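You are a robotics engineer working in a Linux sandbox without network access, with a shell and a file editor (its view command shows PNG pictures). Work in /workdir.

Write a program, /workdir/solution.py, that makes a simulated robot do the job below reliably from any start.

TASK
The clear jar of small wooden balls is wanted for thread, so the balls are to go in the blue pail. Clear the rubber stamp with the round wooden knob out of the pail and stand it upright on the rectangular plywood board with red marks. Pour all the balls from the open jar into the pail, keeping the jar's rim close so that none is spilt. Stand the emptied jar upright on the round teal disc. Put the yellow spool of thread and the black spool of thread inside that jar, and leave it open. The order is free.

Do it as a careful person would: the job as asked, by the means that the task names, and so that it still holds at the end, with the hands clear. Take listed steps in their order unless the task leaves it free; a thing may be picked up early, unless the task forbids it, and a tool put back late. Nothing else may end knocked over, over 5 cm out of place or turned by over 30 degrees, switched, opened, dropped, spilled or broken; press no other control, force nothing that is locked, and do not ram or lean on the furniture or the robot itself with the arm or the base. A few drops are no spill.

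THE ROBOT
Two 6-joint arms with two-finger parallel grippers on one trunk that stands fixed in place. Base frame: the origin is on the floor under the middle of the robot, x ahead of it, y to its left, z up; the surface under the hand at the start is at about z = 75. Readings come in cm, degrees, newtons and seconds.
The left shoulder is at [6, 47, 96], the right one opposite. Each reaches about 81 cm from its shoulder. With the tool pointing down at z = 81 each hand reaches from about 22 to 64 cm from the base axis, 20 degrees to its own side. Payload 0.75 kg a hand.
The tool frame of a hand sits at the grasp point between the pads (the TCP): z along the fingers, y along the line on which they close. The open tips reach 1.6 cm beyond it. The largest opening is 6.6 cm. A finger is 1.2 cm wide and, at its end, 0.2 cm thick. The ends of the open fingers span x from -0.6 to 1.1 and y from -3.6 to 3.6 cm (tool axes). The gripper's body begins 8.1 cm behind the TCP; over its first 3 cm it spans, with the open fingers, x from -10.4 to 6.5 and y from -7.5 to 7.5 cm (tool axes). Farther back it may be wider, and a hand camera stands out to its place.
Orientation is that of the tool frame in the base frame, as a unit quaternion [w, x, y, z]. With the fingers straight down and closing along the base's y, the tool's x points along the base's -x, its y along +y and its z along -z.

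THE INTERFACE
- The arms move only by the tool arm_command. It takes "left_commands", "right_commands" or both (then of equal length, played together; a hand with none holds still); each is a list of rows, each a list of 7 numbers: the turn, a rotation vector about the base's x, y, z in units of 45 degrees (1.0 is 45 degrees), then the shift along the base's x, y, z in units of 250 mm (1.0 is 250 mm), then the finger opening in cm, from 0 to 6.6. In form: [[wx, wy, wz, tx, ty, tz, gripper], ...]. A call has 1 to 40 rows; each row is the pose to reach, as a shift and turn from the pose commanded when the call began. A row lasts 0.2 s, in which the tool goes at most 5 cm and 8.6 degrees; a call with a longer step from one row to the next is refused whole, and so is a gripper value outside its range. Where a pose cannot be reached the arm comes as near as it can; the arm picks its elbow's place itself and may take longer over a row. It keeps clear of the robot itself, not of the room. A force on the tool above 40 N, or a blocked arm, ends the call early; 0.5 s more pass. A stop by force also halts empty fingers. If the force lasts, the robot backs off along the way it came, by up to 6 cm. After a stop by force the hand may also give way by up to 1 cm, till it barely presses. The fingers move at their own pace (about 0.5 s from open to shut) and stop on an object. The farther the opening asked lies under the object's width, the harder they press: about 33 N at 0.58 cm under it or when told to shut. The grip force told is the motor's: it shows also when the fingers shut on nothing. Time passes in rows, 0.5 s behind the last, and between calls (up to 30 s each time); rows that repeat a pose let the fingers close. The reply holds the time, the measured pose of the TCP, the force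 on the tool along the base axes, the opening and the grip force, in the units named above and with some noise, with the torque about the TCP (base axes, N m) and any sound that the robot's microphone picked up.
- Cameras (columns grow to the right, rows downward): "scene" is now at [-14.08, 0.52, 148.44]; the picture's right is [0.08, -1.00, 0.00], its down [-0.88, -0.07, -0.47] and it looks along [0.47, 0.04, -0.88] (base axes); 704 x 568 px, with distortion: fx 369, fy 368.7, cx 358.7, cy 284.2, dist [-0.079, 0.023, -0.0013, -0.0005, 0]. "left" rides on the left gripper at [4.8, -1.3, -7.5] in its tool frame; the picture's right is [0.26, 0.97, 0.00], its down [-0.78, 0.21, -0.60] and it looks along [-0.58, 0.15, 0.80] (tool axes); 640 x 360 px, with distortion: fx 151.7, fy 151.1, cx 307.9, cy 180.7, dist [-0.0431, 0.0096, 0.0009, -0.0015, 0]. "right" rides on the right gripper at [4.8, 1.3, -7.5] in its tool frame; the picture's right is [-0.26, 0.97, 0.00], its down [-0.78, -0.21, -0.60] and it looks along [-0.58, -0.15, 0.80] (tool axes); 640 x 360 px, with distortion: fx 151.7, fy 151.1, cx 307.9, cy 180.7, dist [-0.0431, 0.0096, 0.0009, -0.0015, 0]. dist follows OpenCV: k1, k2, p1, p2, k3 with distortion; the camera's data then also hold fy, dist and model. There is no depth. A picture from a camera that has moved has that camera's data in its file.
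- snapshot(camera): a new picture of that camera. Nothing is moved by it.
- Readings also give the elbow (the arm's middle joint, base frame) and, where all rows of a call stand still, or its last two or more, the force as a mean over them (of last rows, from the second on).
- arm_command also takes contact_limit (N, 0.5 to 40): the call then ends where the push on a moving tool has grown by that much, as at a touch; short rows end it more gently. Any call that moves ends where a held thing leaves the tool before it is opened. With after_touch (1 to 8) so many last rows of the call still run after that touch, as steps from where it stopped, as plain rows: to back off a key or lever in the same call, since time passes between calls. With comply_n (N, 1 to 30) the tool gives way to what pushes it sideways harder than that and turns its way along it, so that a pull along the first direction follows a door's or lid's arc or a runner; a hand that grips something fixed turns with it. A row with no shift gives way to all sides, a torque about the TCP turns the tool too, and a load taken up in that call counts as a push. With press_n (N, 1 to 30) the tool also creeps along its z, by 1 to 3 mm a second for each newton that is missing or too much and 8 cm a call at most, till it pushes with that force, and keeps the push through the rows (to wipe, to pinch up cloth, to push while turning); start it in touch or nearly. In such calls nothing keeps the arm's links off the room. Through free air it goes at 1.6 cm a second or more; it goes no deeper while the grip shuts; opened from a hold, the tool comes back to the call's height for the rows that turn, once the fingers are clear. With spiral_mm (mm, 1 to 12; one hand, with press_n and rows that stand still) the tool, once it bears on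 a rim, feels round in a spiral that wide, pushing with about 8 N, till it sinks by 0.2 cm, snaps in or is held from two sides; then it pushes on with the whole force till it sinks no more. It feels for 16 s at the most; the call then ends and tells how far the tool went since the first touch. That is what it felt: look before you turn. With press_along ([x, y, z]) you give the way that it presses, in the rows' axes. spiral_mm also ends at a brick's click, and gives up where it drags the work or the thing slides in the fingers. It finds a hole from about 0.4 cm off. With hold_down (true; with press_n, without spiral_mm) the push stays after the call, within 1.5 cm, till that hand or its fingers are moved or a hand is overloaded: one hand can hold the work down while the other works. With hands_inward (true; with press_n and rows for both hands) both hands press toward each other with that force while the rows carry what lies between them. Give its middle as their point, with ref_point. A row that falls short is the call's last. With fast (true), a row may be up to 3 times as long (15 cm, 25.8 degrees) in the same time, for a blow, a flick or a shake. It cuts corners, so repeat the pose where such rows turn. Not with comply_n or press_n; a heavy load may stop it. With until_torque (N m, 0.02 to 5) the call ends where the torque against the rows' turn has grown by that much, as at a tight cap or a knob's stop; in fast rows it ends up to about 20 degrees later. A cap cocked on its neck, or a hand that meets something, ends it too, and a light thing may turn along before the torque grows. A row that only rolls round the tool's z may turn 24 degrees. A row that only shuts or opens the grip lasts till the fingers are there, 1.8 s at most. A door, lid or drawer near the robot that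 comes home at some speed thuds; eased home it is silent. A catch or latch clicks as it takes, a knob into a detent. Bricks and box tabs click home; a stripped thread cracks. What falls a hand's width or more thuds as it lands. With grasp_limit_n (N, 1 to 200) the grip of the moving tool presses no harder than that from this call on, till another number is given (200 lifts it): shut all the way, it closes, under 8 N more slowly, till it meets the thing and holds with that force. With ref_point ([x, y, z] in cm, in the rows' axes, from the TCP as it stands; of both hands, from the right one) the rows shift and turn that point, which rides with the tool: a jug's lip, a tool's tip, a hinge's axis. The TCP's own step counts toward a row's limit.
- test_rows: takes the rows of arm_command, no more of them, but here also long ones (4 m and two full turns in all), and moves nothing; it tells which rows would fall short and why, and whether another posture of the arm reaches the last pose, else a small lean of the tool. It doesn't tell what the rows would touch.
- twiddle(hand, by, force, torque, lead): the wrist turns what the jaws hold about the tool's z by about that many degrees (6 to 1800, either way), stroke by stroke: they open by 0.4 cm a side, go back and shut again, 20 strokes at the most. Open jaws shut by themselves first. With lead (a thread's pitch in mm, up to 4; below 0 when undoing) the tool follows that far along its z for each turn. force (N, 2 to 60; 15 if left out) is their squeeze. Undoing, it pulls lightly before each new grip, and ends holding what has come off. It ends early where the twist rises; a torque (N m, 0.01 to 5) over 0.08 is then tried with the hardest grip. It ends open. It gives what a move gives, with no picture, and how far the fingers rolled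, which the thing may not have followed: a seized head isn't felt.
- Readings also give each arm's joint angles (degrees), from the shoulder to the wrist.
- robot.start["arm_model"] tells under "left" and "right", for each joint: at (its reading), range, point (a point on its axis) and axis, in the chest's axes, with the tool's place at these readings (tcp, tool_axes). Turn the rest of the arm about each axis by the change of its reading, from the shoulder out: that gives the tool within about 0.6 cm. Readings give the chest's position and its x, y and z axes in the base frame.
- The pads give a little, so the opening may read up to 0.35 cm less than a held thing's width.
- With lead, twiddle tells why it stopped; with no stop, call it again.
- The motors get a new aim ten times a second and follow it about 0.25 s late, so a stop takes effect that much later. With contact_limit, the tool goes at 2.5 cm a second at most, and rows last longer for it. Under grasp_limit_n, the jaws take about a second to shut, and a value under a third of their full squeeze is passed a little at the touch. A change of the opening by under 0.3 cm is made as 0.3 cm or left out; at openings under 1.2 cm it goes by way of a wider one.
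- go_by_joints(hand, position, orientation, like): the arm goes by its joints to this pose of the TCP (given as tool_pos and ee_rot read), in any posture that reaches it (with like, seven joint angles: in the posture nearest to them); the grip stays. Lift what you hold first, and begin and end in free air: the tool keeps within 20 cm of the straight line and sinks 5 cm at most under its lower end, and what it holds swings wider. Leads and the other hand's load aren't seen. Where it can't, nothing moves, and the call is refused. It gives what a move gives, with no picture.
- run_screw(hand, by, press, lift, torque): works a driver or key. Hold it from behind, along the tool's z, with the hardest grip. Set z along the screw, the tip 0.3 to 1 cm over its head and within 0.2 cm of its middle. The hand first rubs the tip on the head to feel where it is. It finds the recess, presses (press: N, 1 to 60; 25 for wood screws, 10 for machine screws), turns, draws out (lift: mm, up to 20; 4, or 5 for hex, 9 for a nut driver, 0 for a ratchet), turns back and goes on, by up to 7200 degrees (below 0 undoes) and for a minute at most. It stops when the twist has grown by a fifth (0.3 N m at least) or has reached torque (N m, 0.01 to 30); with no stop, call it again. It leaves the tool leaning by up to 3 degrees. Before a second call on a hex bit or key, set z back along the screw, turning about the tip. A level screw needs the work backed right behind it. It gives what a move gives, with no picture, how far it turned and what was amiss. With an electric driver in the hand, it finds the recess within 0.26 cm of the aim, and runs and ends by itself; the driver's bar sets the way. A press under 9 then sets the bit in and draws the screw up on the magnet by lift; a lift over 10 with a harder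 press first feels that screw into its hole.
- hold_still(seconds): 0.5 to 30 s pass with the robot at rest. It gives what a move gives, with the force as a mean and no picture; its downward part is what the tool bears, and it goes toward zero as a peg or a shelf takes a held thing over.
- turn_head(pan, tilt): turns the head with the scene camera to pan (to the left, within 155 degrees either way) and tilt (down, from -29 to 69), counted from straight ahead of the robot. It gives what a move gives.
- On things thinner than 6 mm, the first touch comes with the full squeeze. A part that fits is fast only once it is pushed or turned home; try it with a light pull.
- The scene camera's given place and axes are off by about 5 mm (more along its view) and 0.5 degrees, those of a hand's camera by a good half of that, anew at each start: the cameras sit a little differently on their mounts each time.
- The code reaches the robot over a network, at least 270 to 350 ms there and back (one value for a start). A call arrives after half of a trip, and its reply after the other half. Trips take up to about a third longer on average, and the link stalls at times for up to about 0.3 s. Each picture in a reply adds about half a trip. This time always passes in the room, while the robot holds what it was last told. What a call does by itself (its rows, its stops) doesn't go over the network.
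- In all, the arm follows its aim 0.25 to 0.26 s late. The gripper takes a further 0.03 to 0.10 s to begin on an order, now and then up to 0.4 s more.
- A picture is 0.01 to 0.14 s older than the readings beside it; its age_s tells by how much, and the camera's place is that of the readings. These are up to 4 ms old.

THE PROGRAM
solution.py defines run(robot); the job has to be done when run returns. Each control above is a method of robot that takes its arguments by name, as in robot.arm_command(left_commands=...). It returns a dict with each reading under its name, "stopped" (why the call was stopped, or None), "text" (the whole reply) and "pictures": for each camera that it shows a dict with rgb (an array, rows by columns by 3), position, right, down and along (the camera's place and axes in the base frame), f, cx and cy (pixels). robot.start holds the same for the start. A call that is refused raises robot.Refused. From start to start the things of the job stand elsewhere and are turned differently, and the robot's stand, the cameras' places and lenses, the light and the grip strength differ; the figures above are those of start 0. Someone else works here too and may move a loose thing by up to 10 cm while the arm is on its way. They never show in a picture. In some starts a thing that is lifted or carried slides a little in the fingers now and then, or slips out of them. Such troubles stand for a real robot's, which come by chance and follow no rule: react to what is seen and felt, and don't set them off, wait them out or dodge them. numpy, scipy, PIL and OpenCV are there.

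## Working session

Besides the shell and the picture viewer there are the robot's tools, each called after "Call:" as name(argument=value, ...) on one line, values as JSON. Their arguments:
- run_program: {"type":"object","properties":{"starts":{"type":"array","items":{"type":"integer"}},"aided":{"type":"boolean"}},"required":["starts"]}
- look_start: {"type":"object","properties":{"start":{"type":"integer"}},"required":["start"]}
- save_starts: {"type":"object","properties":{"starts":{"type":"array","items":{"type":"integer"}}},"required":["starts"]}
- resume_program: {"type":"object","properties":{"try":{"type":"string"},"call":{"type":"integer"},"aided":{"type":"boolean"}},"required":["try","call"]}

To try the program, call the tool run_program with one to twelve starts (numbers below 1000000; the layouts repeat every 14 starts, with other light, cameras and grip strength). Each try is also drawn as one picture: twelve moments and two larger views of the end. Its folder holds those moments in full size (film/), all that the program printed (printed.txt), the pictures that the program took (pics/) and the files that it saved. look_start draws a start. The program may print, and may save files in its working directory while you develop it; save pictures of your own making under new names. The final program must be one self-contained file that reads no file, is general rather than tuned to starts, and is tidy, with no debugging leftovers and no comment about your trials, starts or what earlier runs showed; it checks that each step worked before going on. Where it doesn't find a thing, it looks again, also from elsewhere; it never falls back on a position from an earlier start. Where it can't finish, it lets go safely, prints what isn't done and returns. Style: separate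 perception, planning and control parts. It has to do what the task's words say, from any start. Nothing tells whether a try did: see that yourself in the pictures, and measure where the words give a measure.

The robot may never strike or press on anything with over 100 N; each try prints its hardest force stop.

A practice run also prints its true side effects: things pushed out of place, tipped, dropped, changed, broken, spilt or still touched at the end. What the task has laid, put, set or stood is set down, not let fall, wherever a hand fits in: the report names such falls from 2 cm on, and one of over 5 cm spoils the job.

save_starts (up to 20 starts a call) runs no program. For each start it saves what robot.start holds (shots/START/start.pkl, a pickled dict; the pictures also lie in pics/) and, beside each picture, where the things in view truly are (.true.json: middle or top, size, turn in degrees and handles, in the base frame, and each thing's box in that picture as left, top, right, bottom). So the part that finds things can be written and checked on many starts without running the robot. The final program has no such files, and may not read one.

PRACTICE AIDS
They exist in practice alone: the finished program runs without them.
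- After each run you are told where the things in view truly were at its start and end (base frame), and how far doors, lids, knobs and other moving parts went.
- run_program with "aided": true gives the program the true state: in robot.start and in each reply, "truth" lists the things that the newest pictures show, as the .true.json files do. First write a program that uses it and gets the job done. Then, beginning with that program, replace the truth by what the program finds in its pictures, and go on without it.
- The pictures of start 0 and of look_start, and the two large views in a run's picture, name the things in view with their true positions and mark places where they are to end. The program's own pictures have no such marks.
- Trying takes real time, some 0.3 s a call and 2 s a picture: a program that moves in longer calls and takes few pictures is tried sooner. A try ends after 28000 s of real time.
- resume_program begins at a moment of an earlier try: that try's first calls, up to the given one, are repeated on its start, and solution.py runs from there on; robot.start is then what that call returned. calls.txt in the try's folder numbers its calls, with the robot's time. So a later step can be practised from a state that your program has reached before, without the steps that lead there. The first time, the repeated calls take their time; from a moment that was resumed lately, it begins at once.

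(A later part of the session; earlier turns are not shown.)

```bash
cd /workdir && wc -l src/*.py dev/*.py && cat src/a_common.py
```

```text
  102 src/a_common.py
  449 src/b_perception.py
  207 src/c_planning.py
  188 src/d_control.py
  308 src/e_job.py
   63 dev/geo.py
   12 dev/mont.py
   38 dev/probe_lib.py
   21 dev/rec.py
   51 dev/reg.py
   21 dev/t_hand.py
   35 dev/t_plan.py
   17 dev/t_scene.py
   51 dev/tail.py
 1563 total
"""Empty the jar of wooden balls into the pail and keep the two thread spools in it.

Lengths are in cm and angles in degrees unless noted. Places are given in the frame in which
the head camera sees the table; each hand finds its own pose in that frame from its camera.
"""
from collections import namedtuple

import cv2
import numpy as np
from scipy.ndimage import gaussian_filter1d
from scipy.optimize import least_squares
from scipy.spatial.transform import Rotation

# Sizes of the things.
TABLE = 75.0
PAIL_RADIUS, PAIL_FOOT_RADIUS, PAIL_HEIGHT, PAIL_FLOOR = 9.55, 7.7, 17.0, 0.4
KNOB_RADIUS, KNOB_HEIGHT, STAMP_RADIUS = 1.6, 6.2, 3.5
BOARD_LENGTH, BOARD_WIDTH, BOARD_HEIGHT = 16.0, 8.0, 0.6
DISC_RADIUS, DISC_HEIGHT = 4.5, 0.5
JAR_RADIUS, JAR_HEIGHT, JAR_FLOOR, NECK_RADIUS, MOUTH_RADIUS = 2.88, 8.0, 0.4, 2.5, 2.28
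SPOOL_RADIUS, SPOOL_HEIGHT, THREAD_RADIUS = 1.4, 4.3, 1.25
RIM = TABLE + PAIL_HEIGHT

# The gripper, in tool axes.
OPEN = 6.6
TIP = 1.6
PAD_X = 0.3

UP = np.array([0.0, 0.0, 1.0])


class Setback(Exception):
    """A step did not go as planned; it can be tried again after a new look."""


# ======================================================================================
# Geometry
# ======================================================================================

class Pose(namedtuple("Pose", "p R")):
    """A frame: origin p, and axes as the columns of R."""

    def to_world(self, points):
        return np.asarray(points, float) @ self.R.T + self.p

    def to_local(self, points):
        return (np.asarray(points, float) - self.p) @ self.R

    def carry(self, other):
        return Pose(self.to_world(other.p), self.R @ other.R)

    def inverse(self):
        return Pose(-self.p @ self.R, self.R.T)

    def shifted(self, shift):
        return Pose(self.p + shift, self.R)

    def blend(self, other, share):
        return Pose(self.p + share * (other.p - self.p),
                    turn(share * turn_of(other.R @ self.R.T)) @ self.R)


def turn(vector):
    """Rotation matrix of a rotation vector in radians."""
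    return cv2.Rodrigues(np.asarray(vector, float))[0]


def turn_of(matrix):
    return Rotation.from_matrix(matrix).as_rotvec()


def unit(vector):
    return vector / np.maximum(np.linalg.norm(vector, axis=-1, keepdims=True), 1e-9)


def at_height(place, z):
    return np.array([place[0], place[1], z])


def flat_distance(a, b):
    return float(np.hypot(a[0] - b[0], a[1] - b[1]))


def ring(radius, z=0.0, count=12, span=(0, 360)):
    angles = np.radians(span[0] + (span[1] - span[0]) * (np.arange(count) + 0.5) / count)
    return np.column_stack([radius * np.cos(angles), radius * np.sin(angles), np.full(count, z)])


def lattice(*axes):
    return np.stack(np.meshgrid(*axes, indexing="ij"), -1).reshape(-1, len(axes))


def finger_points(opening, length=9.5, step=1.0):
    """Edges of the two wedge-shaped fingers, in tool axes."""
    points = []
    for back in np.arange(0.0, length + 1e-6, step):
        half = 0.55 + 0.28 * min(back, 7.0)
        for out in (0.05 * back, 0.1 + 0.39 * min(back, 6.6)):
            points += [(PAD_X + a * half, b * (opening / 2 + out), TIP - back)
                       for a in (-1, 0, 1) for b in (-1, 1)]
    return np.array(points)
```

```bash
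cd /workdir && sed -n 1,420p src/b_perception.py
```

```text
# ======================================================================================
# Perception
# ======================================================================================

# A colour is (brightness, red over green, green over blue) in logs, relative to the table top.
Colour = namedtuple("Colour", "mean spread")
TEAL = Colour((0.2, -0.42, -0.19), (0.6, 0.12, 0.12))
WHITE = Colour((0.55, -0.13, -0.16), (0.3, 0.12, 0.12))
PLYWOOD = Colour((0.2, 0.04, 0.11), (0.4, 0.1, 0.12))
RED = Colour((-0.14, 0.42, 0.08), (0.5, 0.17, 0.18))
BALLS = Colour((-0.6, 0.02, 0.12), (0.45, 0.1, 0.14))
THREADS = {"yellow": Colour((-0.4, 0.02, 0.95), (0.6, 0.15, 0.45)),
           "black": Colour((-1.5, -0.09, -0.24), (0.55, 0.2, 0.25))}

# Weights of red, green and blue that make an outline stand out.
BRIGHTNESS = np.array([1, 1, 1]) / 3
BLUENESS = np.array([-1.0, 0.4, 0.6])
WARMTH = np.array([1.0, -0.5, -0.15])
YELLOWNESS = np.array([0.5, 0.5, -1.0])
WHITENESS = np.array([0.0, 0.0, 1.0])

WORK_ZONE = ((22.0, 66.0), (-52.0, 52.0))
MAP_ZONE = ((22.0, 88.0), (-60.0, 54.0))

Circle = namedtuple("Circle", "centre scale support")


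class View:
    """One picture with its camera model."""

    def __init__(self, picture):
        self.rgb = picture["rgb"].astype(np.float32)
        left, _, right = np.linalg.svd(
            np.column_stack([picture["right"], picture["down"], picture["along"]]))
        self.pose = Pose(np.array(picture["position"], float), left @ right)
        self.matrix = np.array([[picture["f"], 0, picture["cx"]],
                                [0, picture.get("fy", picture["f"]), picture["cy"]], [0, 0, 1.0]])
        self.distortion = np.array(picture.get("dist", np.zeros(5)), float)
        self.hidden = np.zeros(self.rgb.shape[:2], np.uint8)
        self.table = None

    def project(self, points, pose=None):
        local = (pose or self.pose).to_local(points)
        depth = np.maximum(local[..., 2], 1e-3)
        x, y = np.clip(local[..., 0] / depth, -4, 4), np.clip(local[..., 1] / depth, -4, 4)
        k1, k2, p1, p2, k3 = self.distortion
        r2 = np.minimum(x * x + y * y, 8.0)
        gain = 1 + r2 * (k1 + r2 * (k2 + r2 * k3))
        u = x * gain + 2 * p1 * x * y + p2 * (r2 + 2 * x * x)
        v = y * gain + 2 * p2 * x * y + p1 * (r2 + 2 * y * y)
        pixels = np.stack([u, v], -1) * self.matrix.diagonal()[:2] + self.matrix[:2, 2]
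        return np.where(local[..., 2:] > 0.1, pixels, -1e4)

    def rays(self, pixels):
        """Unit sight lines in the camera's own axes."""
        flat = cv2.undistortPointsIter(np.asarray(pixels, float).reshape(-1, 1, 2), self.matrix,
                                       self.distortion, None, None, (3, 20, 1e-6)).reshape(-1, 2)
        return unit(np.column_stack([flat, np.ones(len(flat))])).reshape(*pixels.shape[:-1], 3)

    def sample(self, image, points):
        """Values of a one-channel image at points in space; NaN where the picture has none."""
        pixels = self.project(points).astype(np.float32)
        count = pixels.size // 2
        padded = np.resize(pixels, (-(-count // 1024), 1024, 2))
        image = np.where(self.hidden, np.nan, image).astype(np.float32)
        values = cv2.remap(image, padded, None, cv2.INTER_LINEAR, borderValue=np.nan)
        return values.ravel()[:count].reshape(pixels.shape[:-1])

    def hide(self, points):
        """Ignore the part of the picture that a convex body covers."""
        hull = cv2.convexHull(np.round(self.project(points)).astype(np.int32))
        cv2.fillConvexPoly(self.hidden, hull, 1)
        cv2.polylines(self.hidden, [hull], True, 1, 5)

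    def channel(self, weights):
        return (self.rgb / self.table) @ weights

    def tint(self):
        logs = np.log((self.rgb + 8) / (self.table + 8))
        return np.dstack([logs.mean(2), logs[..., 0] - logs[..., 1], logs[..., 1] - logs[..., 2]])

    def likeness(self, colour):
        return np.exp(-0.5 * (((self.tint() - colour.mean) / colour.spread) ** 2).sum(2))


def table_colour(view):
    """Colour of the bare table top in this camera, the reference for all other colours."""
    points = lattice(np.arange(32, 58, 0.7), np.arange(-45, 45, 0.7), [TABLE])
    seen = np.column_stack([view.sample(view.rgb[..., k], points) for k in range(3)])
    seen = seen[np.isfinite(seen).all(1)]
    seen = seen[(seen[:, 0] > seen[:, 2]) & (seen.sum(1) > 150)]
    if len(seen) < 100:
        raise Setback("the table is not in view")
    return np.median(seen, axis=0)


def seen_mean(values, least=0.4):
    """Mean over the last axis of what is in view; NaN if too little of it is."""
    seen = np.isfinite(values)
    count = seen.sum(-1)
    total = np.where(seen, values, 0).sum(-1) / np.maximum(count, 1)
    return np.where(count >= least * values.shape[-1], total, np.nan)


def around(place, reach):
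    return (place[0] - reach, place[0] + reach), (place[1] - reach, place[1] + reach)


class Spots:
    """Candidate places on a level, each with axes (toward the camera, sideways, up)."""

    def __init__(self, view, zone, step, z):
        self.view = view
        self.places = lattice(np.arange(*zone[0], step), np.arange(*zone[1], step), [z])
        toward = unit((view.pose.p - self.places) * [1, 1, 0] + 1e-6 * np.array([1, 0, 0]))
        self.axes = np.stack([toward, np.cross(UP, toward), np.broadcast_to(UP, toward.shape)], 1)

    def sample(self, image, pattern):
        return self.view.sample(image, self.places[:, None] + np.asarray(pattern) @ self.axes)

    def mean(self, image, pattern):
        return seen_mean(self.sample(image, pattern))

    def best(self, score, least):
        score = np.nan_to_num(score, nan=-1.0)
        index = score.argmax()
        self.view.score = score[index]
        return self.places[index] if score[index] >= least else None


def edge_offsets(view, image, points, normals, reach):
    """How far along each normal the image falls most steeply, and by how much."""
    steps = np.linspace(-reach, reach, 41)
    profile = view.sample(image, points[:, None] + steps[:, None] * normals[:, None])
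    pixel = np.linalg.norm(points - view.pose.p, axis=1).mean() / view.matrix[0, 0]
    width = max(0.7 * pixel / (steps[1] - steps[0]), 0.7)
    fall = np.nan_to_num(-gaussian_filter1d(profile, width, axis=1, order=1))
    peak = np.clip(fall.argmax(1), 1, len(steps) - 2)
    before, top, after = (fall[np.arange(len(peak)), peak + k] for k in (-1, 0, 1))
    fine = np.clip(0.5 * (after - before) / np.maximum(2 * top - before - after, 1e-9), -1, 1)
    is_peak = (top >= before) & (top >= after) & (before != 0) & (after != 0)
    return steps[peak] + fine * (steps[1] - steps[0]), np.where(is_peak, 3.5 * width * top, 0.0)


def fit_circle(view, image, centre, radius, reach, contrast, normal=UP, slack=0.1):
    """Fit the outline of a circle that is brighter than its surroundings in the image."""
    first = unit(np.cross(normal, [0.8, 0.6, 0.0]))
    plane = np.array([first, np.cross(normal, first)])
    spokes = ring(1.0, count=72)[:, :2]
    design = np.column_stack([spokes, np.ones(len(spokes))])
    pixel = np.linalg.norm(centre - view.pose.p) / view.matrix[0, 0]
    size = radius
    for narrowing in (1.0, 0.7, 0.5):
        offsets, strength = edge_offsets(view, image, centre + size * spokes @ plane,
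                                         spokes @ plane, max(narrowing * reach, 3 * pixel))
        strong = strength > contrast
        fix = np.zeros(3)
        for tolerance in np.geomspace(max(reach, pixel), 0.6 * pixel, 6):
            weight = strong / (1 + ((offsets - design @ fix) / tolerance) ** 2)
            hold = pixel / (slack * radius)
            fix = np.linalg.lstsq(np.vstack([design * weight[:, None], np.diag([0.1, 0.1, hold])]),
                                  np.r_[offsets * weight, 0, 0, hold * (radius - size)], rcond=None)[0]
        centre, size = centre + fix[:2] @ plane, size + fix[2]
    support = np.mean(strong & (np.abs(offsets - design @ fix) < pixel))
    return Circle(centre, size / radius, support)


def ranged(view, circle):
    """Centre of a fitted circle of known size, with its distance taken from how large it looks."""
    return view.pose.p + (circle.centre - view.pose.p) / circle.scale


def find_pail(view, zone=WORK_ZONE):
    blue = np.clip((-0.15 - view.tint()[..., 1]) / 0.2, 0, 1)
    spots = Spots(view, zone, 0.7, RIM)
    inside = np.vstack([ring(0.88 * PAIL_RADIUS, count=20), ring(0.6 * PAIL_RADIUS)])
    overhead = flat_distance(view.pose.p, spots.places.mean(0)) < 25
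    outside = ring(1.12 * PAIL_RADIUS, count=24, span=(0, 360) if overhead else (70, 290))
    place = spots.best(spots.mean(blue, inside) - spots.mean(blue, outside), 0.6)
    if place is None:
        return None
    rim = fit_rim(view, place, slack=0.005)
    return at_height(rim.centre, TABLE) if rim.support > 0.25 else None


def fit_rim(view, near, slack=0.1):
    return fit_circle(view, view.channel(BLUENESS), at_height(near, RIM), PAIL_RADIUS, 1.6, 0.15, slack=slack)


def find_disc(view, zone=WORK_ZONE):
    teal = view.likeness(TEAL)
    spots = Spots(view, zone, 0.5, TABLE + DISC_HEIGHT)
    inside = ring(DISC_RADIUS - 0.6, count=20)
    outside = ring(DISC_RADIUS + 0.8, count=20)
    place = spots.best(spots.mean(teal, inside) - spots.mean(teal, outside), 0.45)
    if place is None:
        return None
    edge = fit_circle(view, view.channel(BLUENESS), place, DISC_RADIUS, 0.9, 0.15, slack=0.02)
    return edge.centre if edge.support > 0.4 else None


def find_board(view, zone=WORK_ZONE):
    """Middle of the plywood board: found by its red marks, then placed by its four edges."""
    red = view.likeness(RED)
    spots = Spots(view, zone, 0.6, TABLE + BOARD_HEIGHT)
    marks = spots.mean(red, np.vstack([ring(0.7, count=5), ring(1.4, count=9), ring(2.1)]))
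    wood = spots.mean(view.likeness(PLYWOOD), ring(3.4, count=16))
    place = spots.best(np.sqrt(np.minimum(marks, 0.4) * wood), 0.25)
    if place is None:
        return None
    yellow = np.clip(view.channel(YELLOWNESS), 0.0, 0.2)
    ends = lattice([-BOARD_LENGTH / 2, BOARD_LENGTH / 2], np.linspace(-3, 3, 7), [0])
    sides = lattice(np.linspace(-7, 7, 12), [-BOARD_WIDTH / 2, BOARD_WIDTH / 2], [0])
    border = np.vstack([ends, sides])
    outward = np.sign(np.vstack([ends * [1, 0, 0], sides * [0, 1, 0]]))
    yaw = 0.0
    for reach, step, yaws, margin in ((2.0, 0.5, np.arange(0, 180, 6), 0.7),
                                      (0.6, 0.15, np.arange(-4, 5), 0.3)):
        places = place + lattice(*[np.arange(-reach, reach + 1e-6, step)] * 2, [0])
        turns = np.array([turn(np.radians(yaw + extra) * UP).T for extra in yaws])
        inner, outer = (view.sample(yellow, places[:, None, None] + (border + k * outward) @ turns)
                        for k in (-margin, margin))
        contrast = np.nan_to_num(inner - outer).mean(-1)
        index = np.unravel_index(contrast.argmax(), contrast.shape)
        place, yaw = places[index[0]], yaw + yaws[index[1]]
    return place


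def find_spool(view, name, zone=WORK_ZONE):
    """Foot of the standing spool with thread of this colour."""
    white, thread = view.likeness(WHITE), view.likeness(THREADS[name])
    spots = Spots(view, zone, 0.3, TABLE)
    top = spots.mean(white, ring(0.9, SPOOL_HEIGHT, 8))
    body = spots.mean(thread, np.vstack([ring(THREAD_RADIUS, z, 3, (-45, 45)) for z in (0.9, 1.8, 2.7)]))
    beside = spots.mean(thread, lattice([0, 1], [-2.0, 2.0], [1.8]))
    place = spots.best(np.sqrt(top * np.maximum(body - beside, 0)), 0.5)
    if place is None:
        return None
    flange = fit_flange(view, place + SPOOL_HEIGHT * UP, slack=0.01)
    return at_height(flange.centre, TABLE) if flange.support > 0.3 else place


def fit_flange(view, centre, slack=0.1):
    return fit_circle(view, view.channel(WHITENESS), centre, SPOOL_RADIUS, 0.7, 0.2, slack=slack)


def find_flange(view, near, reach):
    """The white top of a standing spool, seen from above."""
    white = view.likeness(WHITE)
    spots = Spots(view, around(near, reach), 0.15, near[2])
    dull = spots.mean(white, ring(0.1, count=3)) + spots.mean(white, ring(1.8, count=16))
    place = spots.best(spots.mean(white, ring(0.9)) - dull / 2, 0.25)
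    if place is None:
        return None
    flange = fit_flange(view, place)
    return flange if flange.support > 0.55 else None


def find_full_jar(view, zone=WORK_ZONE):
    """Foot of the jar, by the mottled heap of balls in it."""
    brightness = view.tint()[..., 0]
    spots = Spots(view, zone, 0.4, TABLE)
    heap = np.vstack([ring(2.3, z, 7, (-65, 65)) for z in (1.0, 1.8, 2.6)] + [ring(1.2, 3.0, 7)])
    beside = np.vstack([ring(3.7, 0.0, 7, (-80, 80)), lattice([0], [-3.6, 3.6], [1.5, 3.0])])
    shade = spots.sample(brightness, heap)
    grain = seen_mean(np.abs(shade - spots.sample(brightness, heap + [0.2, 0.4, 0.0])))
    darker = seen_mean(np.clip(spots.sample(brightness, beside) - seen_mean(shade)[:, None], 0, 0.6))
    colour = spots.mean(view.likeness(BALLS), heap)
    return spots.best(colour * darker / 0.6 * np.minimum(grain / 0.1, 1), 0.25)


def fit_jar_sides(view, foot):
    """Refine the jar's foot from the two upright edges of its body, seen from nearby."""
    distance = flat_distance(foot, view.pose.p)
    away = unit((foot - view.pose.p) * [1, 1, 0])
    side = np.cross(UP, away)
    step = 0.03
    across = np.arange(-5.0, 5.0, step)
    points = foot + across[:, None, None] * side + np.linspace(0.8, 4.6, 24)[:, None] * UP
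    image = view.sample(view.channel(BRIGHTNESS), points)
    rise = gaussian_filter1d(image, 2.0, axis=0, order=1) / (gaussian_filter1d(image, 8.0, axis=0) + 0.1)
    rise = np.nan_to_num(np.clip(rise, -0.04, 0.04)).mean(1)
    width = across[None, :] - across[:, None]
    expected = 2 * distance * np.tan(np.arcsin(JAR_RADIUS / distance))
    score = np.where(np.abs(width / expected - 1) < 0.12,
                     np.sqrt(np.outer(np.maximum(-rise, 0), np.maximum(rise, 0))), 0)
    first, second = np.unravel_index(score.argmax(), score.shape)
    view.score = score[first, second]
    if score[first, second] < 0.005:
        return None
    low, high = np.arctan(across[[first, second]] / distance)
    middle = (low + high) / 2
    sight = np.cos(middle) * away + np.sin(middle) * side
    return at_height(view.pose.p + JAR_RADIUS / np.sin((high - low) / 2) * sight, foot[2])


def find_open_jar(view, foot, reach):
    """Foot of the standing jar, by the dark ring that its wall makes when seen from straight above."""
    brightness = view.tint()[..., 0]
    spots = Spots(view, around(foot, reach), 0.15, foot[2] + 7.0)
    inside, wall, outside = (spots.sample(brightness, ring(r, count=32)) for r in (1.9, 2.5, 3.0))
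    place = spots.best(seen_mean(np.clip(np.minimum(inside, outside) - wall, -0.1, 0.25)), 0.08)
    if place is None:
        return None
    edge = fit_circle(view, -brightness, place, 2.7, 0.35, 0.06, slack=0.02)
    view.edge = edge
    return at_height(edge.centre if edge.support > 0.5 else place, foot[2])


def ball_area(view, jar):
    """Area in square cm that balls cover at the shoulder of the upturned jar, seen against the pail."""
    pixels = view.project(jar.to_world(np.vstack([ring(2.3, z) for z in (4.4, 6.6)])))
    region = cv2.fillConvexPoly(np.zeros_like(view.hidden), cv2.convexHull(pixels.astype(np.int32)), 1)
    tint = cv2.GaussianBlur(view.tint(), (0, 0), 1.0)
    wooden = (tint[..., 0] > -0.9) & (tint[..., 1] > -0.15) & (tint[..., 2] > -0.12)
    solid = cv2.morphologyEx(wooden * region * (1 - view.hidden), cv2.MORPH_OPEN, np.ones((4, 4)))
    view.debug = region + solid
    return solid.sum() * (np.linalg.norm(jar.to_world(5 * UP) - view.pose.p) / view.matrix[0, 0]) ** 2


def fit_knob(view, centre):
    """Outline of the knob where it is expected, against any background."""
    tint = view.tint() * [1, 3, 3]
    own = [np.nanmedian(view.sample(tint[..., k], centre + ring(1.1))) for k in range(3)]
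    alike = -np.linalg.norm(tint - own, axis=2)
    return fit_circle(view, alike, centre, KNOB_RADIUS, 0.6, 0.05, unit(view.pose.p - centre), 0.03)


def find_knob(view, near, reach):
    """Centre of the stamp's knob, seen from above against the pail."""
    warm = view.channel(WARMTH)
    spots = Spots(view, around(near, reach), 0.2, near[2])
    inside = spots.mean(warm, np.vstack([ring(0.5, count=4), ring(1.15)]))
    place = spots.best(inside - spots.mean(warm, ring(2.1, count=20)), 0.04)
    if place is None:
        return None
    edge = fit_circle(view, warm, place, KNOB_RADIUS, 0.6, 0.03, unit(view.pose.p - place))
    return edge if edge.support > 0.4 else None


def find_camera_mount(view, tool):
    """How far the hand camera sits from its stated place, in tool axes, by the open fingertips."""
    points, normals, tangents = [], [], []
    for side in (-1, 1):
        near, far = np.array([0.84, side * 3.32, TIP]), np.array([-0.15, side * 3.32, TIP])
        edges = ((far, near - far, (0, 0, 1), np.linspace(0.25, 0.75, 5)),
                 (far, np.array([-0.27, side * 0.05, -1]), (-1, 0, 0.25), np.linspace(0.3, 2, 8)),
                 (near + [0, side * 0.15, 0], np.array([0.22, side * 0.39, -1]), (1, 0, 0.25),
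                  np.linspace(0.3, 2, 8)))
        for start, direction, normal, shares in edges:
            points += [start + share * direction for share in shares]
            normals += [normal] * len(shares)
            tangents += [direction] * len(shares)
    points, normals = tool.to_world(points), unit(np.array(normals)) @ tool.R.T
    along = unit(view.project(points + 0.01 * np.array(tangents) @ tool.R.T) - view.project(points))
    across = np.column_stack([-along[:, 1], along[:, 0]])
    dark = -view.rgb.mean(2)
    shift = np.zeros(3)
    for reach, image, scale in ((1.2, np.maximum(dark, -70), 2.0), (0.8, np.maximum(dark, -70), 1.0),
                                (0.4, dark, 0.5), (0.3, dark, 0.5)):
        offsets, _ = edge_offsets(view, image, points - shift, normals, reach)
        found = view.project(points - shift + offsets[:, None] * normals)
        fit = least_squares(lambda s: np.r_[((view.project(points - s) - found) * across).sum(1), s],
                            shift, loss="cauchy", f_scale=scale)
        shift = fit.x
    return shift @ tool.R, np.mean(np.abs(fit.fun[:-3]) < 0.7)


def match_table(view, survey, sights, pose, search, least):
    """Points of the table top in the head camera's picture, and the pixels that show them here."""
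    def features(rgb):
        logs = np.log(rgb + 12)
        grey = logs.mean(2)
        return np.dstack([grey, 1.2 * (logs[..., 0] - logs[..., 2]), 2.5 * (logs[..., 1] - grey)])

    half = 8
    rays = sights @ pose.R.T
    points = pose.p + rays * ((TABLE + 0.2 - pose.p[2]) / np.minimum(rays[..., 2:], -1e-3))
    valid = rays[..., 2] < -0.2
    for axis, (low, high) in enumerate(MAP_ZONE):
        valid &= (points[..., axis] > low) & (points[..., axis] < high)
    expected = cv2.remap(features(survey.rgb), survey.project(points).astype(np.float32), None,
                         cv2.INTER_LINEAR)
    expected = cv2.GaussianBlur(expected, (0, 0), 0.7)
    actual = cv2.GaussianBlur(features(view.rgb), (0, 0), 0.8)
    valid = cv2.erode(valid.astype(np.uint8), np.ones((2 * half + 3,) * 2), borderValue=0)
    corners = sum(cv2.cornerMinEigenVal(np.ascontiguousarray(expected[..., k]), 7) for k in range(3))
    corners *= valid * (1 - view.hidden)
    rows, columns = np.nonzero((corners == cv2.dilate(corners, np.ones((7, 7))))
                               & (corners > 0.002 * corners.max()))
    places, pixels = [], []
    for index in np.argsort(-corners[rows, columns])[:400]:
        v, u = rows[index], columns[index]
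        top, left = max(0, v - half - search), max(0, u - half - search)
        score = cv2.matchTemplate(actual[top:v + half + search + 1, left:u + half + search + 1],
                                  expected[v - half:v + half + 1, u - half:u + half + 1],
                                  cv2.TM_CCOEFF_NORMED)
        _, peak, _, (a, b) = cv2.minMaxLoc(score)
        if peak > least and 0 < a < score.shape[1] - 1 and 0 < b < score.shape[0] - 1:
            before = np.array([score[b, a - 1], score[b - 1, a]])
            after = np.array([score[b, a + 1], score[b + 1, a]])
            fine = 0.5 * (after - before) / (2 * peak - before - after + 1e-9)
            places.append(points[v, u])
            pixels.append(np.array([left + a + half, top + b + half]) + fine)
    return np.array(places), np.array(pixels)


def commonest_turn(seen, wanted):
    """The small rotation that brings the most sight lines onto their targets."""
    best, most = np.eye(3), 0.0
    for pair in np.random.default_rng(0).integers(len(seen), size=(200, 2)):
        left, _, right = np.linalg.svd(wanted[pair].T @ seen[pair])
        guess = left @ np.diag([1, 1, np.linalg.det(left @ right)]) @ right
        count = np.exp(-(np.linalg.norm(seen @ guess.T - wanted, axis=1) / 0.02) ** 2).sum()
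        if count > most and np.trace(guess) > 2.97:
            best, most = guess, count
    return best
```

```bash
cd /workdir && sed -n 420,449p src/b_perception.py; cat src/c_planning.py
```

```text
def locate_hand(view, survey, camera_pose, error, spread):
    """The hand's pose error (turn in radians, shift) that lines its picture up with the survey.

    camera_pose maps an error to the camera's pose; error and spread are the prior.
    """
    height, width = view.hidden.shape
    sights = view.rays(lattice(np.arange(height), np.arange(width))[:, ::-1]).reshape(height, width, 3)
    estimate = error.copy()
    for search, least, scales in ((24, 0.7, (3, 3, 2, 2)), (5, 0.8, (1.5, 1.5, 1, 1)),
                                  (3, 0.8, (1.2, 0.8, 0.8, 0.8))):
        pose = camera_pose(estimate)
        places, pixels = match_table(view, survey, sights, pose, search, least)
        if len(places) < 12:
            return None
        if search > 5:
            rough = commonest_turn(view.rays(pixels) @ pose.R.T, unit(places - pose.p))
            estimate[:3] += turn_of(rough)
            estimate[3:] += pose.p - camera_pose(estimate).p

        def misfit(guess):
            return view.project(places, camera_pose(guess)) - pixels

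        for scale in scales:
            weight = 1 / (1 + (misfit(estimate) ** 2).sum(1, keepdims=True) / scale ** 2)
            estimate = least_squares(lambda e: np.r_[(misfit(e) * weight).ravel(), (e - error) / spread],
                                     estimate, method="lm").x
    view.matches = (np.linalg.norm(misfit(estimate), axis=1) < 1.2).sum()
    return estimate if view.matches >= 12 else None


# ======================================================================================
# Planning
# ======================================================================================

SHOULDERS = {"left": np.array([6.0, 47.0, 96.0]), "right": np.array([6.0, -47.0, 96.0])}
UPPER_ARM, UPPER_ARM_BEND, FOREARM, HAND_LENGTH = 30.59, np.radians(11.24), 30.0, 19.98
JOINT_RANGES = np.array([(-175, 175), (-104, 70), (34, 178), (-175, 175), (-105, 126), (-175, 175)])

# The wrist is bent one way to reach down and the other way to reach ahead.
DOWN, AHEAD = 1, -1

# Radius and height of what stands in the hand's way, besides the pail.
SHAPES = {"stamp": (STAMP_RADIUS, KNOB_HEIGHT + KNOB_RADIUS), "jar": (JAR_RADIUS, JAR_HEIGHT),
          "yellow": (SPOOL_RADIUS, SPOOL_HEIGHT), "black": (SPOOL_RADIUS, SPOOL_HEIGHT)}
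AMPLE = 2.5

# The back of the table holds tall things that are no part of the job.
CLUTTER_FROM, CLUTTER_TOP = 63.0, 93.0

# Roll and pitch of the tool while pouring; the dip keeps the gripper's body above the pail's rim.
POUR_TURNS = ((0, 5), (45, 15), (75, 25), (100, 30), (125, 30), (150, 25), (165, 14), (172, 2), (176, -10))


class Grip(namedtuple("Grip", "name wrist pitch foot")):
    """A way to hold an upright thing: the tool's pitch, and the thing's foot in tool axes."""

    def tool_pose(self, place, heading):
        axes = tool_axes(heading, self.pitch)
        return Pose(place - axes @ self.foot, axes)

    def load(self):
        """The held thing's frame in tool axes."""
        return Pose(self.foot, tool_axes(0, self.pitch).T)

    def outline(self):
        radius, height = SHAPES[self.name]
        return self.load().to_world(np.vstack([ring(radius, z) for z in np.linspace(0, height, 5)]))


def grips(name, wrist, pitches, height, depth):
    """Grips that put the point at this height on the thing's axis this far along the fingers."""
    return [Grip(name, wrist, pitch, np.array([PAD_X, 0, depth]) - height * tool_axes(0, pitch)[2])
            for pitch in pitches]


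def tool_axes(heading, pitch, roll=0.0):
    """Fingers toward the heading, pitched below the level, closing sideways unless rolled."""
    return (turn(np.radians(heading) * UP) @ turn([0, np.radians(90 + pitch), 0])
            @ turn(np.radians(roll) * UP))


def heading_of(pose):
    return np.degrees(np.arctan2(-pose.R[0, 1], pose.R[1, 1]))


def pitch_of(pose):
    return np.degrees(np.arctan2(-pose.R[2, 2], -pose.R[2, 0]))


def bearing(hand, place):
    offset = place - SHOULDERS[hand]
    return np.degrees(np.arctan2(offset[1], offset[0]))


def hand_points(opening):
    """The outline of fingers, rail, camera bracket, hand camera and wrist, in tool axes."""
    return np.vstack([
        finger_points(opening, step=1.35),
        lattice([-1.8, 1.8], np.linspace(-7.5, 7.5, 11), [-8.1, -10.3]),
        lattice([-4.0, 2.8], np.linspace(-3, 3, 5), [-8.1, -10.3]),
        lattice(np.linspace(-10.6, -5.0, 5), np.linspace(-2.9, 2.9, 5), [-9.5]),
        lattice([-11.7], np.linspace(-2.9, 2.9, 5), [-11.0, -12.4, -13.7]),
        lattice([4.3, 6.5], np.linspace(-2.5, 2.5, 4), [-7.1, -9.3]),
        *[ring(3.5, z) for z in np.arange(-24.0, -11.0, 2.0)]])


def joint_angles(hand, wrist, pose):
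    """The six joint angles for a tool pose; a pose out of reach gives the stretched arm."""
    reach = pose.p - HAND_LENGTH * pose.R[:, 2] - SHOULDERS[hand]
    length = np.clip(np.linalg.norm(reach), 1.0, UPPER_ARM + FOREARM - 0.01)
    yaw, lean = np.arctan2(reach[1], reach[0]), np.arctan2(np.hypot(*reach[:2]), reach[2])
    upper = lean - np.arccos((UPPER_ARM ** 2 + length ** 2 - FOREARM ** 2) / (2 * UPPER_ARM * length))
    fore = lean + np.arccos((FOREARM ** 2 + length ** 2 - UPPER_ARM ** 2) / (2 * FOREARM * length))
    rest = (turn(yaw * UP) @ turn([0, fore, 0])).T @ pose.R
    side = 1 if hand == "right" else -1
    return np.degrees([side * yaw, upper - UPPER_ARM_BEND, fore - upper + UPPER_ARM_BEND,
                       side * np.arctan2(wrist * rest[1, 2], wrist * rest[0, 2]),
                       wrist * np.arccos(np.clip(rest[2, 2], -1, 1)),
                       side * np.arctan2(wrist * rest[2, 1], -wrist * rest[2, 0])])


def steps(poses, length=3.0, angle=6.0):
    """The way through these poses in short steps, without the first pose."""
    path = []
    for start, end in zip(poses, poses[1:]):
        count = int(np.ceil(max(np.linalg.norm(end.p - start.p) / length, 1e-3,
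                                np.degrees(np.linalg.norm(turn_of(end.R @ start.R.T))) / angle)))
        path += [start.blend(end, (k + 1) / count) for k in range(count)]
    return path


def ease(hand, wrist, path):
    """Degrees that the joints keep from their limits, from a straight wrist and from a flip."""
    angles = np.array([joint_angles(hand, wrist, pose) for pose in path])
    return min((angles - JOINT_RANGES[:, 0]).min(), (JOINT_RANGES[:, 1] - angles).min(),
               np.abs(angles[:, 4]).min() - 12, 60 - np.abs(np.diff(angles, axis=0)).max(initial=0))


def room(outline, path, things):
    """The least gap along a path between points that ride on the tool and the things."""
    points = np.vstack([pose.to_world(outline) for pose in path])
    gap = min(points[:, 2].min() - TABLE,
              np.maximum(CLUTTER_FROM - points[:, 0], points[:, 2] - CLUTTER_TOP).min())
    for name, foot in things.items():
        out, up = np.hypot(*(points - foot)[:, :2].T), points[:, 2] - foot[2]
        if name == "pail":
            wall = np.interp(up, [0, PAIL_HEIGHT], [PAIL_FOOT_RADIUS, PAIL_RADIUS])
            gap = min(gap, np.hypot(out - wall, np.maximum(up - PAIL_HEIGHT, 0)).min())
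        elif name in SHAPES:
            beyond = np.maximum(np.column_stack([out, up]) - SHAPES[name], 0)
            gap = min(gap, np.linalg.norm(beyond, axis=1).min())
    return gap


def without(things, *names):
    return {name: place for name, place in things.items() if name not in names}


def best_reach(hand, grip, place, opening, things):
    """Merit and pose of the best heading for the grip at this place; below zero it is too tight."""
    outline, options = hand_points(opening), []
    for swing in range(-120, 121, 10):
        pose = grip.tool_pose(place, bearing(hand, place) + swing)
        back = pose.shifted(-8 * pose.R[:, 2] if grip.wrist == AHEAD else 3 * UP)
        gap = room(outline, steps([back, pose, pose.shifted(9 * UP)]), things)
        spare = ease(hand, grip.wrist, [back, pose, pose.shifted(3 * UP)])
        merit = min(gap, 2.0) + min(spare, 10) / 20 - abs(swing) / 150
        options.append((merit if gap >= 0.8 and spare >= 0 else -1.0, pose))
    return max(options, key=lambda option: option[0])


def plan_reach(hand, grip, place, opening, things):
    score, pose = best_reach(hand, grip, place, opening, things)
    if score < 0:
        raise Setback(f"there is no room for the hand with the {grip.name}")
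    return pose


def choose_grip(hand, candidates, opening, *sites):
    """The grip that suits all sites (place, things around it); earlier candidates are preferred."""
    scores = [min(best_reach(hand, grip, place, opening, things)[0] for place, things in sites)
              - 0.15 * rank for rank, grip in enumerate(candidates)]
    return candidates[int(np.argmax(scores))]


def plan_route(hand, wrist, outline, start, goal, things):
    """Up, across at the lowest height that clears everything, and down.

    Up there the fingers are raised as far as the joints need it.
    """
    steepest = max(pitch_of(start), pitch_of(goal))
    needed = min(4.0, ease(hand, wrist, [start]) - 2, ease(hand, wrist, [goal]) - 2)
    for height in max(start.p[2], goal.p[2]) + np.arange(0, 32, 2):
        for pitch in steepest - np.arange(0, 42, 3):
            across = [Pose(at_height(end.p, height), tool_axes(heading_of(end), min(pitch_of(end), pitch)))
                      for end in (start, goal)]
            if ease(hand, wrist, steps([start, *across, goal])) >= needed:
                if room(outline, across[:1] + steps(across), things) >= AMPLE:
                    return across + [goal]
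                break
    raise Setback("there is no free way for the hand")


def facing(point, heading, pitch, distance):
    """The tool pose that points at a point from a distance."""
    axes = tool_axes(heading, pitch)
    return Pose(point - distance * axes[:, 2], axes)


def plan_pour(hand, grip, pail):
    """Tool poses that turn the jar over, its lip as near the pail's middle and rim as the hand allows."""
    mouth = grip.load().to_world(ring(MOUTH_RADIUS, JAR_HEIGHT, 24))
    outline = np.vstack([hand_points(2 * JAR_RADIUS), grip.outline()])
    lips = sorted(lattice(np.arange(-4.0, -1.9, 0.5), [0], RIM + np.arange(0, 18, 0.5)),
                  key=lambda lip: lip[2] - 1.5 * lip[0])

    def pouring(pitch, roll):
        axes = tool_axes(0, pitch, roll)
        lowest = min(mouth @ axes.T, key=lambda point: point[2])
        for lip in lips:
            pose = Pose(lip - lowest, axes)
            if room(outline, [pose], {"pail": TABLE * UP}) >= (2.0 if roll else AMPLE + 0.5):
                break
        return pose

    options = []
    for sense in (1, -1):
        local = [pouring(pitch, sense * roll) for roll, pitch in POUR_TURNS]
        for swing in range(-50, 51, 10):
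            frame = Pose(at_height(pail, 0), turn(np.radians(bearing(hand, pail) + swing) * UP))
            poses = [frame.carry(pose) for pose in local]
            options.append((min(ease(hand, AHEAD, poses[:1] + steps(poses)), 12) - abs(swing) / 20, poses))
    score, poses = max(options, key=lambda option: option[0])
    if score < -2:
        raise Setback("the arm cannot turn the jar over the pail")
    return poses
```

```bash
cd /workdir && cat src/d_control.py; cat dev/tail.py; cat dev/rec.py; cat dev/build.sh
```

```text
# ======================================================================================
# Control
# ======================================================================================

PARKING = {DOWN: (24.0, 112.0, 88.0), AHEAD: (38.0, 102.0, 5.0)}  # ahead of shoulder, height, pitch


class Arm:
    """One arm with its hand camera. Its pose is the motors' reading, corrected by that camera."""

    def __init__(self, robot, hand):
        self.robot, self.hand = robot, hand
        self.opening, self.held, self.held_width = OPEN, None, 0.0
        self.error, self.located_at = np.zeros(6), None
        self.note(robot.start)
        view = View(robot.start["pictures"][hand])
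        self.stated_mount = self.mount = self.read.inverse().carry(view.pose)
        self.mount_fit, self.table = 0.5, None
        self.calibrate(view)

    def note(self, reply):
        w, x, y, z = reply[f"{self.hand}_ee_rot"]
        self.read = Pose(np.array(reply[f"{self.hand}_tool_pos"], float),
                         Rotation.from_quat([x, y, z, w]).as_matrix())
        self.joints = np.array(reply[f"{self.hand}_joint angles"], float)
        self.width = reply[f"{self.hand}_gripper_width"]
        self.lift = reply[f"{self.hand}_force"][2]

    def corrected(self, error):
        return Pose(self.read.p + error[3:], turn(error[:3]) @ self.read.R)

    @property
    def pose(self):
        return self.corrected(self.error)

    @property
    def wrist(self):
        return DOWN if self.joints[5] > 0 else AHEAD

    def outline(self):
        points = hand_points(self.width)
        return np.vstack([points, self.held.outline()]) if self.held else points

    def calibrate(self, view):
        """Keep the best fit of the camera's mount to the open fingertips."""
        if self.width > OPEN - 0.1 and self.mount_fit < 0.9:
            shift, fit = find_camera_mount(view, self.read)
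            if fit > self.mount_fit:
                self.mount, self.mount_fit = self.stated_mount.shifted(shift), fit

    def look(self, survey=None):
        """A picture from the hand; with a survey, the hand also finds its own pose in it."""
        view = View(self.robot.snapshot(camera=self.hand)["pictures"][self.hand])
        self.read = view.pose.carry(self.stated_mount.inverse())
        self.calibrate(view)
        view.pose = self.pose.carry(self.mount)
        for side in (1, -1):
            finger = finger_points(self.width, length=7.0)
            finger = np.vstack([finger[finger[:, 1] * side > 0],
                                lattice([-4.0], side * (self.width / 2 + np.array([0.4, 7.0])), [-8.0])])
            view.hide(self.pose.to_world(finger))
        if survey is not None:
            self.locate(view, survey)
        if self.table is None:
            self.table = table_colour(view)
        view.table = self.table
        return view

    def locate(self, view, survey):
        """Update the pose correction, trusting the old one the less the more the joints have turned."""
        change = 90.0 if self.located_at is None else np.abs(self.joints - self.located_at).max()
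        spread = np.repeat([np.radians(min(0.5 + change / 24, 4.0)), min(0.15 + change / 120, 0.9)], 3)
        error = locate_hand(view, survey, lambda e: self.corrected(e).carry(self.mount), self.error, spread)
        if error is not None:
            self.error, self.located_at = error, self.joints
            view.pose = self.pose.carry(self.mount)

    def level(self, view, circle, height):
        """Correct the hand's height by a circle of known size and height, and give its centre."""
        centre = ranged(view, circle)
        self.error[5] += np.clip(height - centre[2], -1.2, 1.2)
        view.pose = self.pose.carry(self.mount)
        return at_height(centre, height)

    def command(self, rows, **options):
        reply = self.robot.arm_command(**{f"{self.hand}_commands": rows}, **options)
        self.note(reply)
        self.check_hold()
        if reply["stopped"]:
            raise Setback(f"the {self.hand} hand was stopped ({reply['stopped']})")

    def check_hold(self):
        if self.held and self.width < self.held_width - 1.2:
            lost, self.held = self.held, None
            raise Setback(f"the {lost.name} slipped out of the fingers")

    def row(self, pose):
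        """The row that takes the hand from where it is to the pose."""
        rotation = turn_of(turn(self.error[:3]).T @ pose.R @ self.read.R.T)
        return [*map(float, np.degrees(rotation) / 45), *map(float, (pose.p - self.pose.p) / 25),
                float(self.opening)]

    def move(self, *poses, pace=1.0):
        poses = list(poses)
        while poses:
            path = []
            while poses and len(path) < 22:
                start = path[-1] if path else self.pose
                leg = steps([start, poses[0]], 3.5 * pace, 6.0 * pace)
                if len(path) + len(leg) <= 22:
                    poses.pop(0)
                path = (path + leg)[:22]
            self.command([self.row(pose) for pose in path])

    def settle(self, pose, tolerance=0.2, pace=0.5):
        """Move to the pose, then make up for what the soft joints leave undone."""
        for _ in range(5):
            if np.linalg.norm(pose.p - self.pose.p) < tolerance:
                return
            self.move(pose, pace=pace)
        if np.linalg.norm(pose.p - self.pose.p) > tolerance + 0.6:
            raise Setback(f"the {self.hand} hand does not get to its place")

    def travel(self, goal, things):
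        self.move(*plan_route(self.hand, self.wrist, self.outline(), self.pose, goal, things))

    def parking(self, wrist):
        ahead, height, pitch = PARKING[wrist]
        return Pose(at_height(SHOULDERS[self.hand] + [ahead, 0, 0], height), tool_axes(0, pitch))

    def park(self, things):
        """Go out of the head camera's sight of the table."""
        if np.linalg.norm(self.pose.p - self.parking(self.wrist).p) > 6:
            self.travel(self.parking(self.wrist), things)

    def bend_wrist(self, wrist, things):
        """Change over to the other posture of the wrist, away from the things."""
        if self.wrist != wrist:
            self.park(things)
            goal = self.parking(wrist)
            like = np.insert(joint_angles(self.hand, wrist, goal), 2, 0.0)
            quaternion = np.roll(Rotation.from_matrix(goal.R).as_quat(), 1)
            self.note(self.robot.go_by_joints(hand=self.hand, position=goal.p.tolist(),
                                              orientation=quaternion.tolist(), like=like.tolist()))

    def set_opening(self, opening):
        self.opening = min(opening, OPEN)
        self.command([self.row(self.pose)] * 2)

    def grasp(self, grip, place, width):
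        """Shut the fingers on the thing that stands at the place and should be this wide."""
        before = self.opening
        self.set_opening(0.0)
        if not width - 0.8 < self.width < width + 0.4:
            self.set_opening(before)
            raise Setback(f"the fingers did not take the {grip.name}")
        self.held = grip._replace(pitch=pitch_of(self.pose), foot=self.pose.to_local(place) * [1, 0, 1])
        self.held_width = self.width

    def release(self, opening):
        self.held = None
        self.set_opening(opening)

    def sink(self, pose, start):
        """Go down from this far above the pose in small steps; True if something holds the hand up."""
        self.settle(pose.shifted((start + 1.5) * UP), 0.5)
        self.settle(pose.shifted(start * UP), 0.25)
        stalls = 0
        while stalls < 2 and self.pose.p[2] > pose.p[2] + 0.1:
            height = self.pose.p[2]
            step = min(0.35, height - pose.p[2])
            self.move(Pose(at_height(pose.p, height - step), pose.R))
            stalls = stalls + 1 if height - self.pose.p[2] < 0.45 * step else 0
        return stalls == 2

    def set_down(self, pose, opening):
        """Lower the held thing till it bears on its support, and let go."""
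        if not self.sink(pose.shifted(-1.5 * UP), 2.7):
            raise Setback(f"the {self.held.name} finds nothing to stand on")
        if self.pose.p[2] > pose.p[2] + 1.0:
            raise Setback(f"the {self.held.name} meets something on its way down")
        self.release(opening)

    def withdraw(self):
        """Take the fingers off the thing between them, or lift what they hold."""
        along = self.wrist == AHEAD and not self.held
        self.move(self.pose.shifted(-6 * self.pose.R[:, 2] if along else 5 * UP), pace=0.5)


# ---- development only ----
import pickle as _pickle, time as _time, traceback as _tb, sys as _sys
np.set_printoptions(suppress=True, linewidth=220, precision=2)
_LOG, _VIEWS = [], []
def note(*a): print("   .", *a)
def _caller():
    f = _sys._getframe(2); names = []
    while f:
        n = f.f_code.co_name
        if f.f_code.co_filename == _caller.__code__.co_filename and not n.startswith(("_", "<")) and n not in ("run", "call", "command", "move"): names.append(n)
        f = f.f_back
    return "/".join(names[::-1][-3:])
class _Rec:
    def __init__(s, robot): s._r = robot; s.start = robot.start; s.Refused = robot.Refused; s.n = 0
    def __getattr__(s, name):
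        fn = getattr(s._r, name)
        def call(**kw):
            rep = fn(**kw); s.n += 1
            _LOG.append((name, kw, rep, _caller()))
            if name == "snapshot": print(f"#{s.n} {_caller()} snapshot {kw['camera']}")
            else:
                h = kw.get("hand") or ("left" if "left_commands" in kw else "right")
                rows = kw.get(h + "_commands")
                last = f"{len(rows)} rows d{np.array(rows[-1][3:6])*25} g{rows[-1][6]:.1f}" if rows else name
                extra = [k for k in rep if "out of reach" in k] + ([rep["stopped"]] if rep["stopped"] else []) + [f"{k}={rep[k]}" for k in rep if "sound" in k or "hear" in k]
                print(f"#{s.n} t{rep['t']:.0f} {_caller()} {h[0]} {last} -> {np.array(rep[h+'_tool_pos'])} F{np.array(rep[h+'_force']).round(0)} w{rep[h+'_gripper_width']}", *extra)
            return rep
        return call
_look = Arm.look
def _dbg_look(self, *a, **k):
    old = self.error.copy()
    v = _look(self, *a, **k)
    if hasattr(v, "matches") or (a and a[0] is not None): note("located", np.degrees(self.error[:3]), self.error[3:], "matches", getattr(v, "matches", None), "" if (old != self.error).any() else "FAILED")
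    _VIEWS.append(dict(n=self.robot.n, hand=self.hand, pose=tuple(v.pose), tool=tuple(self.pose), table=v.table, width=self.width, hidden=np.packbits(v.hidden), error=self.error.copy(), held=None if not self.held else tuple(self.held)))
    return v
Arm.look = _dbg_look
_run = run
def run(robot):
    t0 = _time.time()
    try:
        _run(_Rec(robot))
    except Exception:
        _tb.print_exc(file=_sys.stdout)
    finally:
        start = {k: v for k, v in robot.start.items()}
        slim = [(n, kw, {k: ({c: {a: b for a, b in p.items() if a != "rgb"} for c, p in v.items()} if k == "pictures" else v) for k, v in rep.items()}, c) for n, kw, rep, c in _LOG]
        _pickle.dump(dict(start=start, log=slim, views=_VIEWS), open("log.pkl", "wb"))
        print("calls", len(_LOG), "real %.0f s" % (_time.time() - t0), "cpu %.0f s" % _time.process_time())
ATTEMPTS = 3
import pickle,glob,os,re,sys,json
import numpy as np
def load_src(g,files=('a_common.py','b_perception.py','c_planning.py','d_control.py')):
    exec(''.join(open('/workdir/src/'+f).read() for f in files),g)
class Run:
    def __init__(s,path,g):
        s.g=g; s.path=path; s.d=pickle.load(open(path+'/log.pkl','rb'))
        files=sorted(f for f in glob.glob(path+'/pics/*.png') if not os.path.basename(f).startswith('000'))
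        snaps=[i+1 for i,l in enumerate(s.d['log']) if l[0]=='snapshot']
        s.files=dict(zip(snaps,files)); s.views={v['n']:v for v in s.d['views']}
    def caller(s,n): return s.d['log'][n-1][3]
    def view(s,n):
        import cv2
        g=s.g; name,kw,rep,c=s.d['log'][n-1]; pic=dict(rep['pictures'][kw['camera']]); pic['rgb']=cv2.imread(s.files[n])[...,::-1].copy()
        v=g['View'](pic); v.file=s.files[n]
        if n in s.views:
            r=s.views[n]; v.pose=g['Pose'](*r['pose']); v.tool=g['Pose'](*r['tool']); v.table=r['table']; v.width=r['width']; v.held=r['held']; v.error=r['error']
            v.hidden=np.unpackbits(r['hidden']).reshape(v.hidden.shape)
        else: v.table=g['table_colour'](v)
        return v
    def find(s,pat): return [n for n in s.files if re.search(pat,s.caller(n))]
#!/bin/bash
cd /workdir
if [ "$1" = final ]; then cat src/[a-e]_*.py > solution.py; else cat src/[a-e]_*.py dev/tail.py $1 > solution.py; fi
python3 -m py_compile solution.py && wc -l solution.py
```

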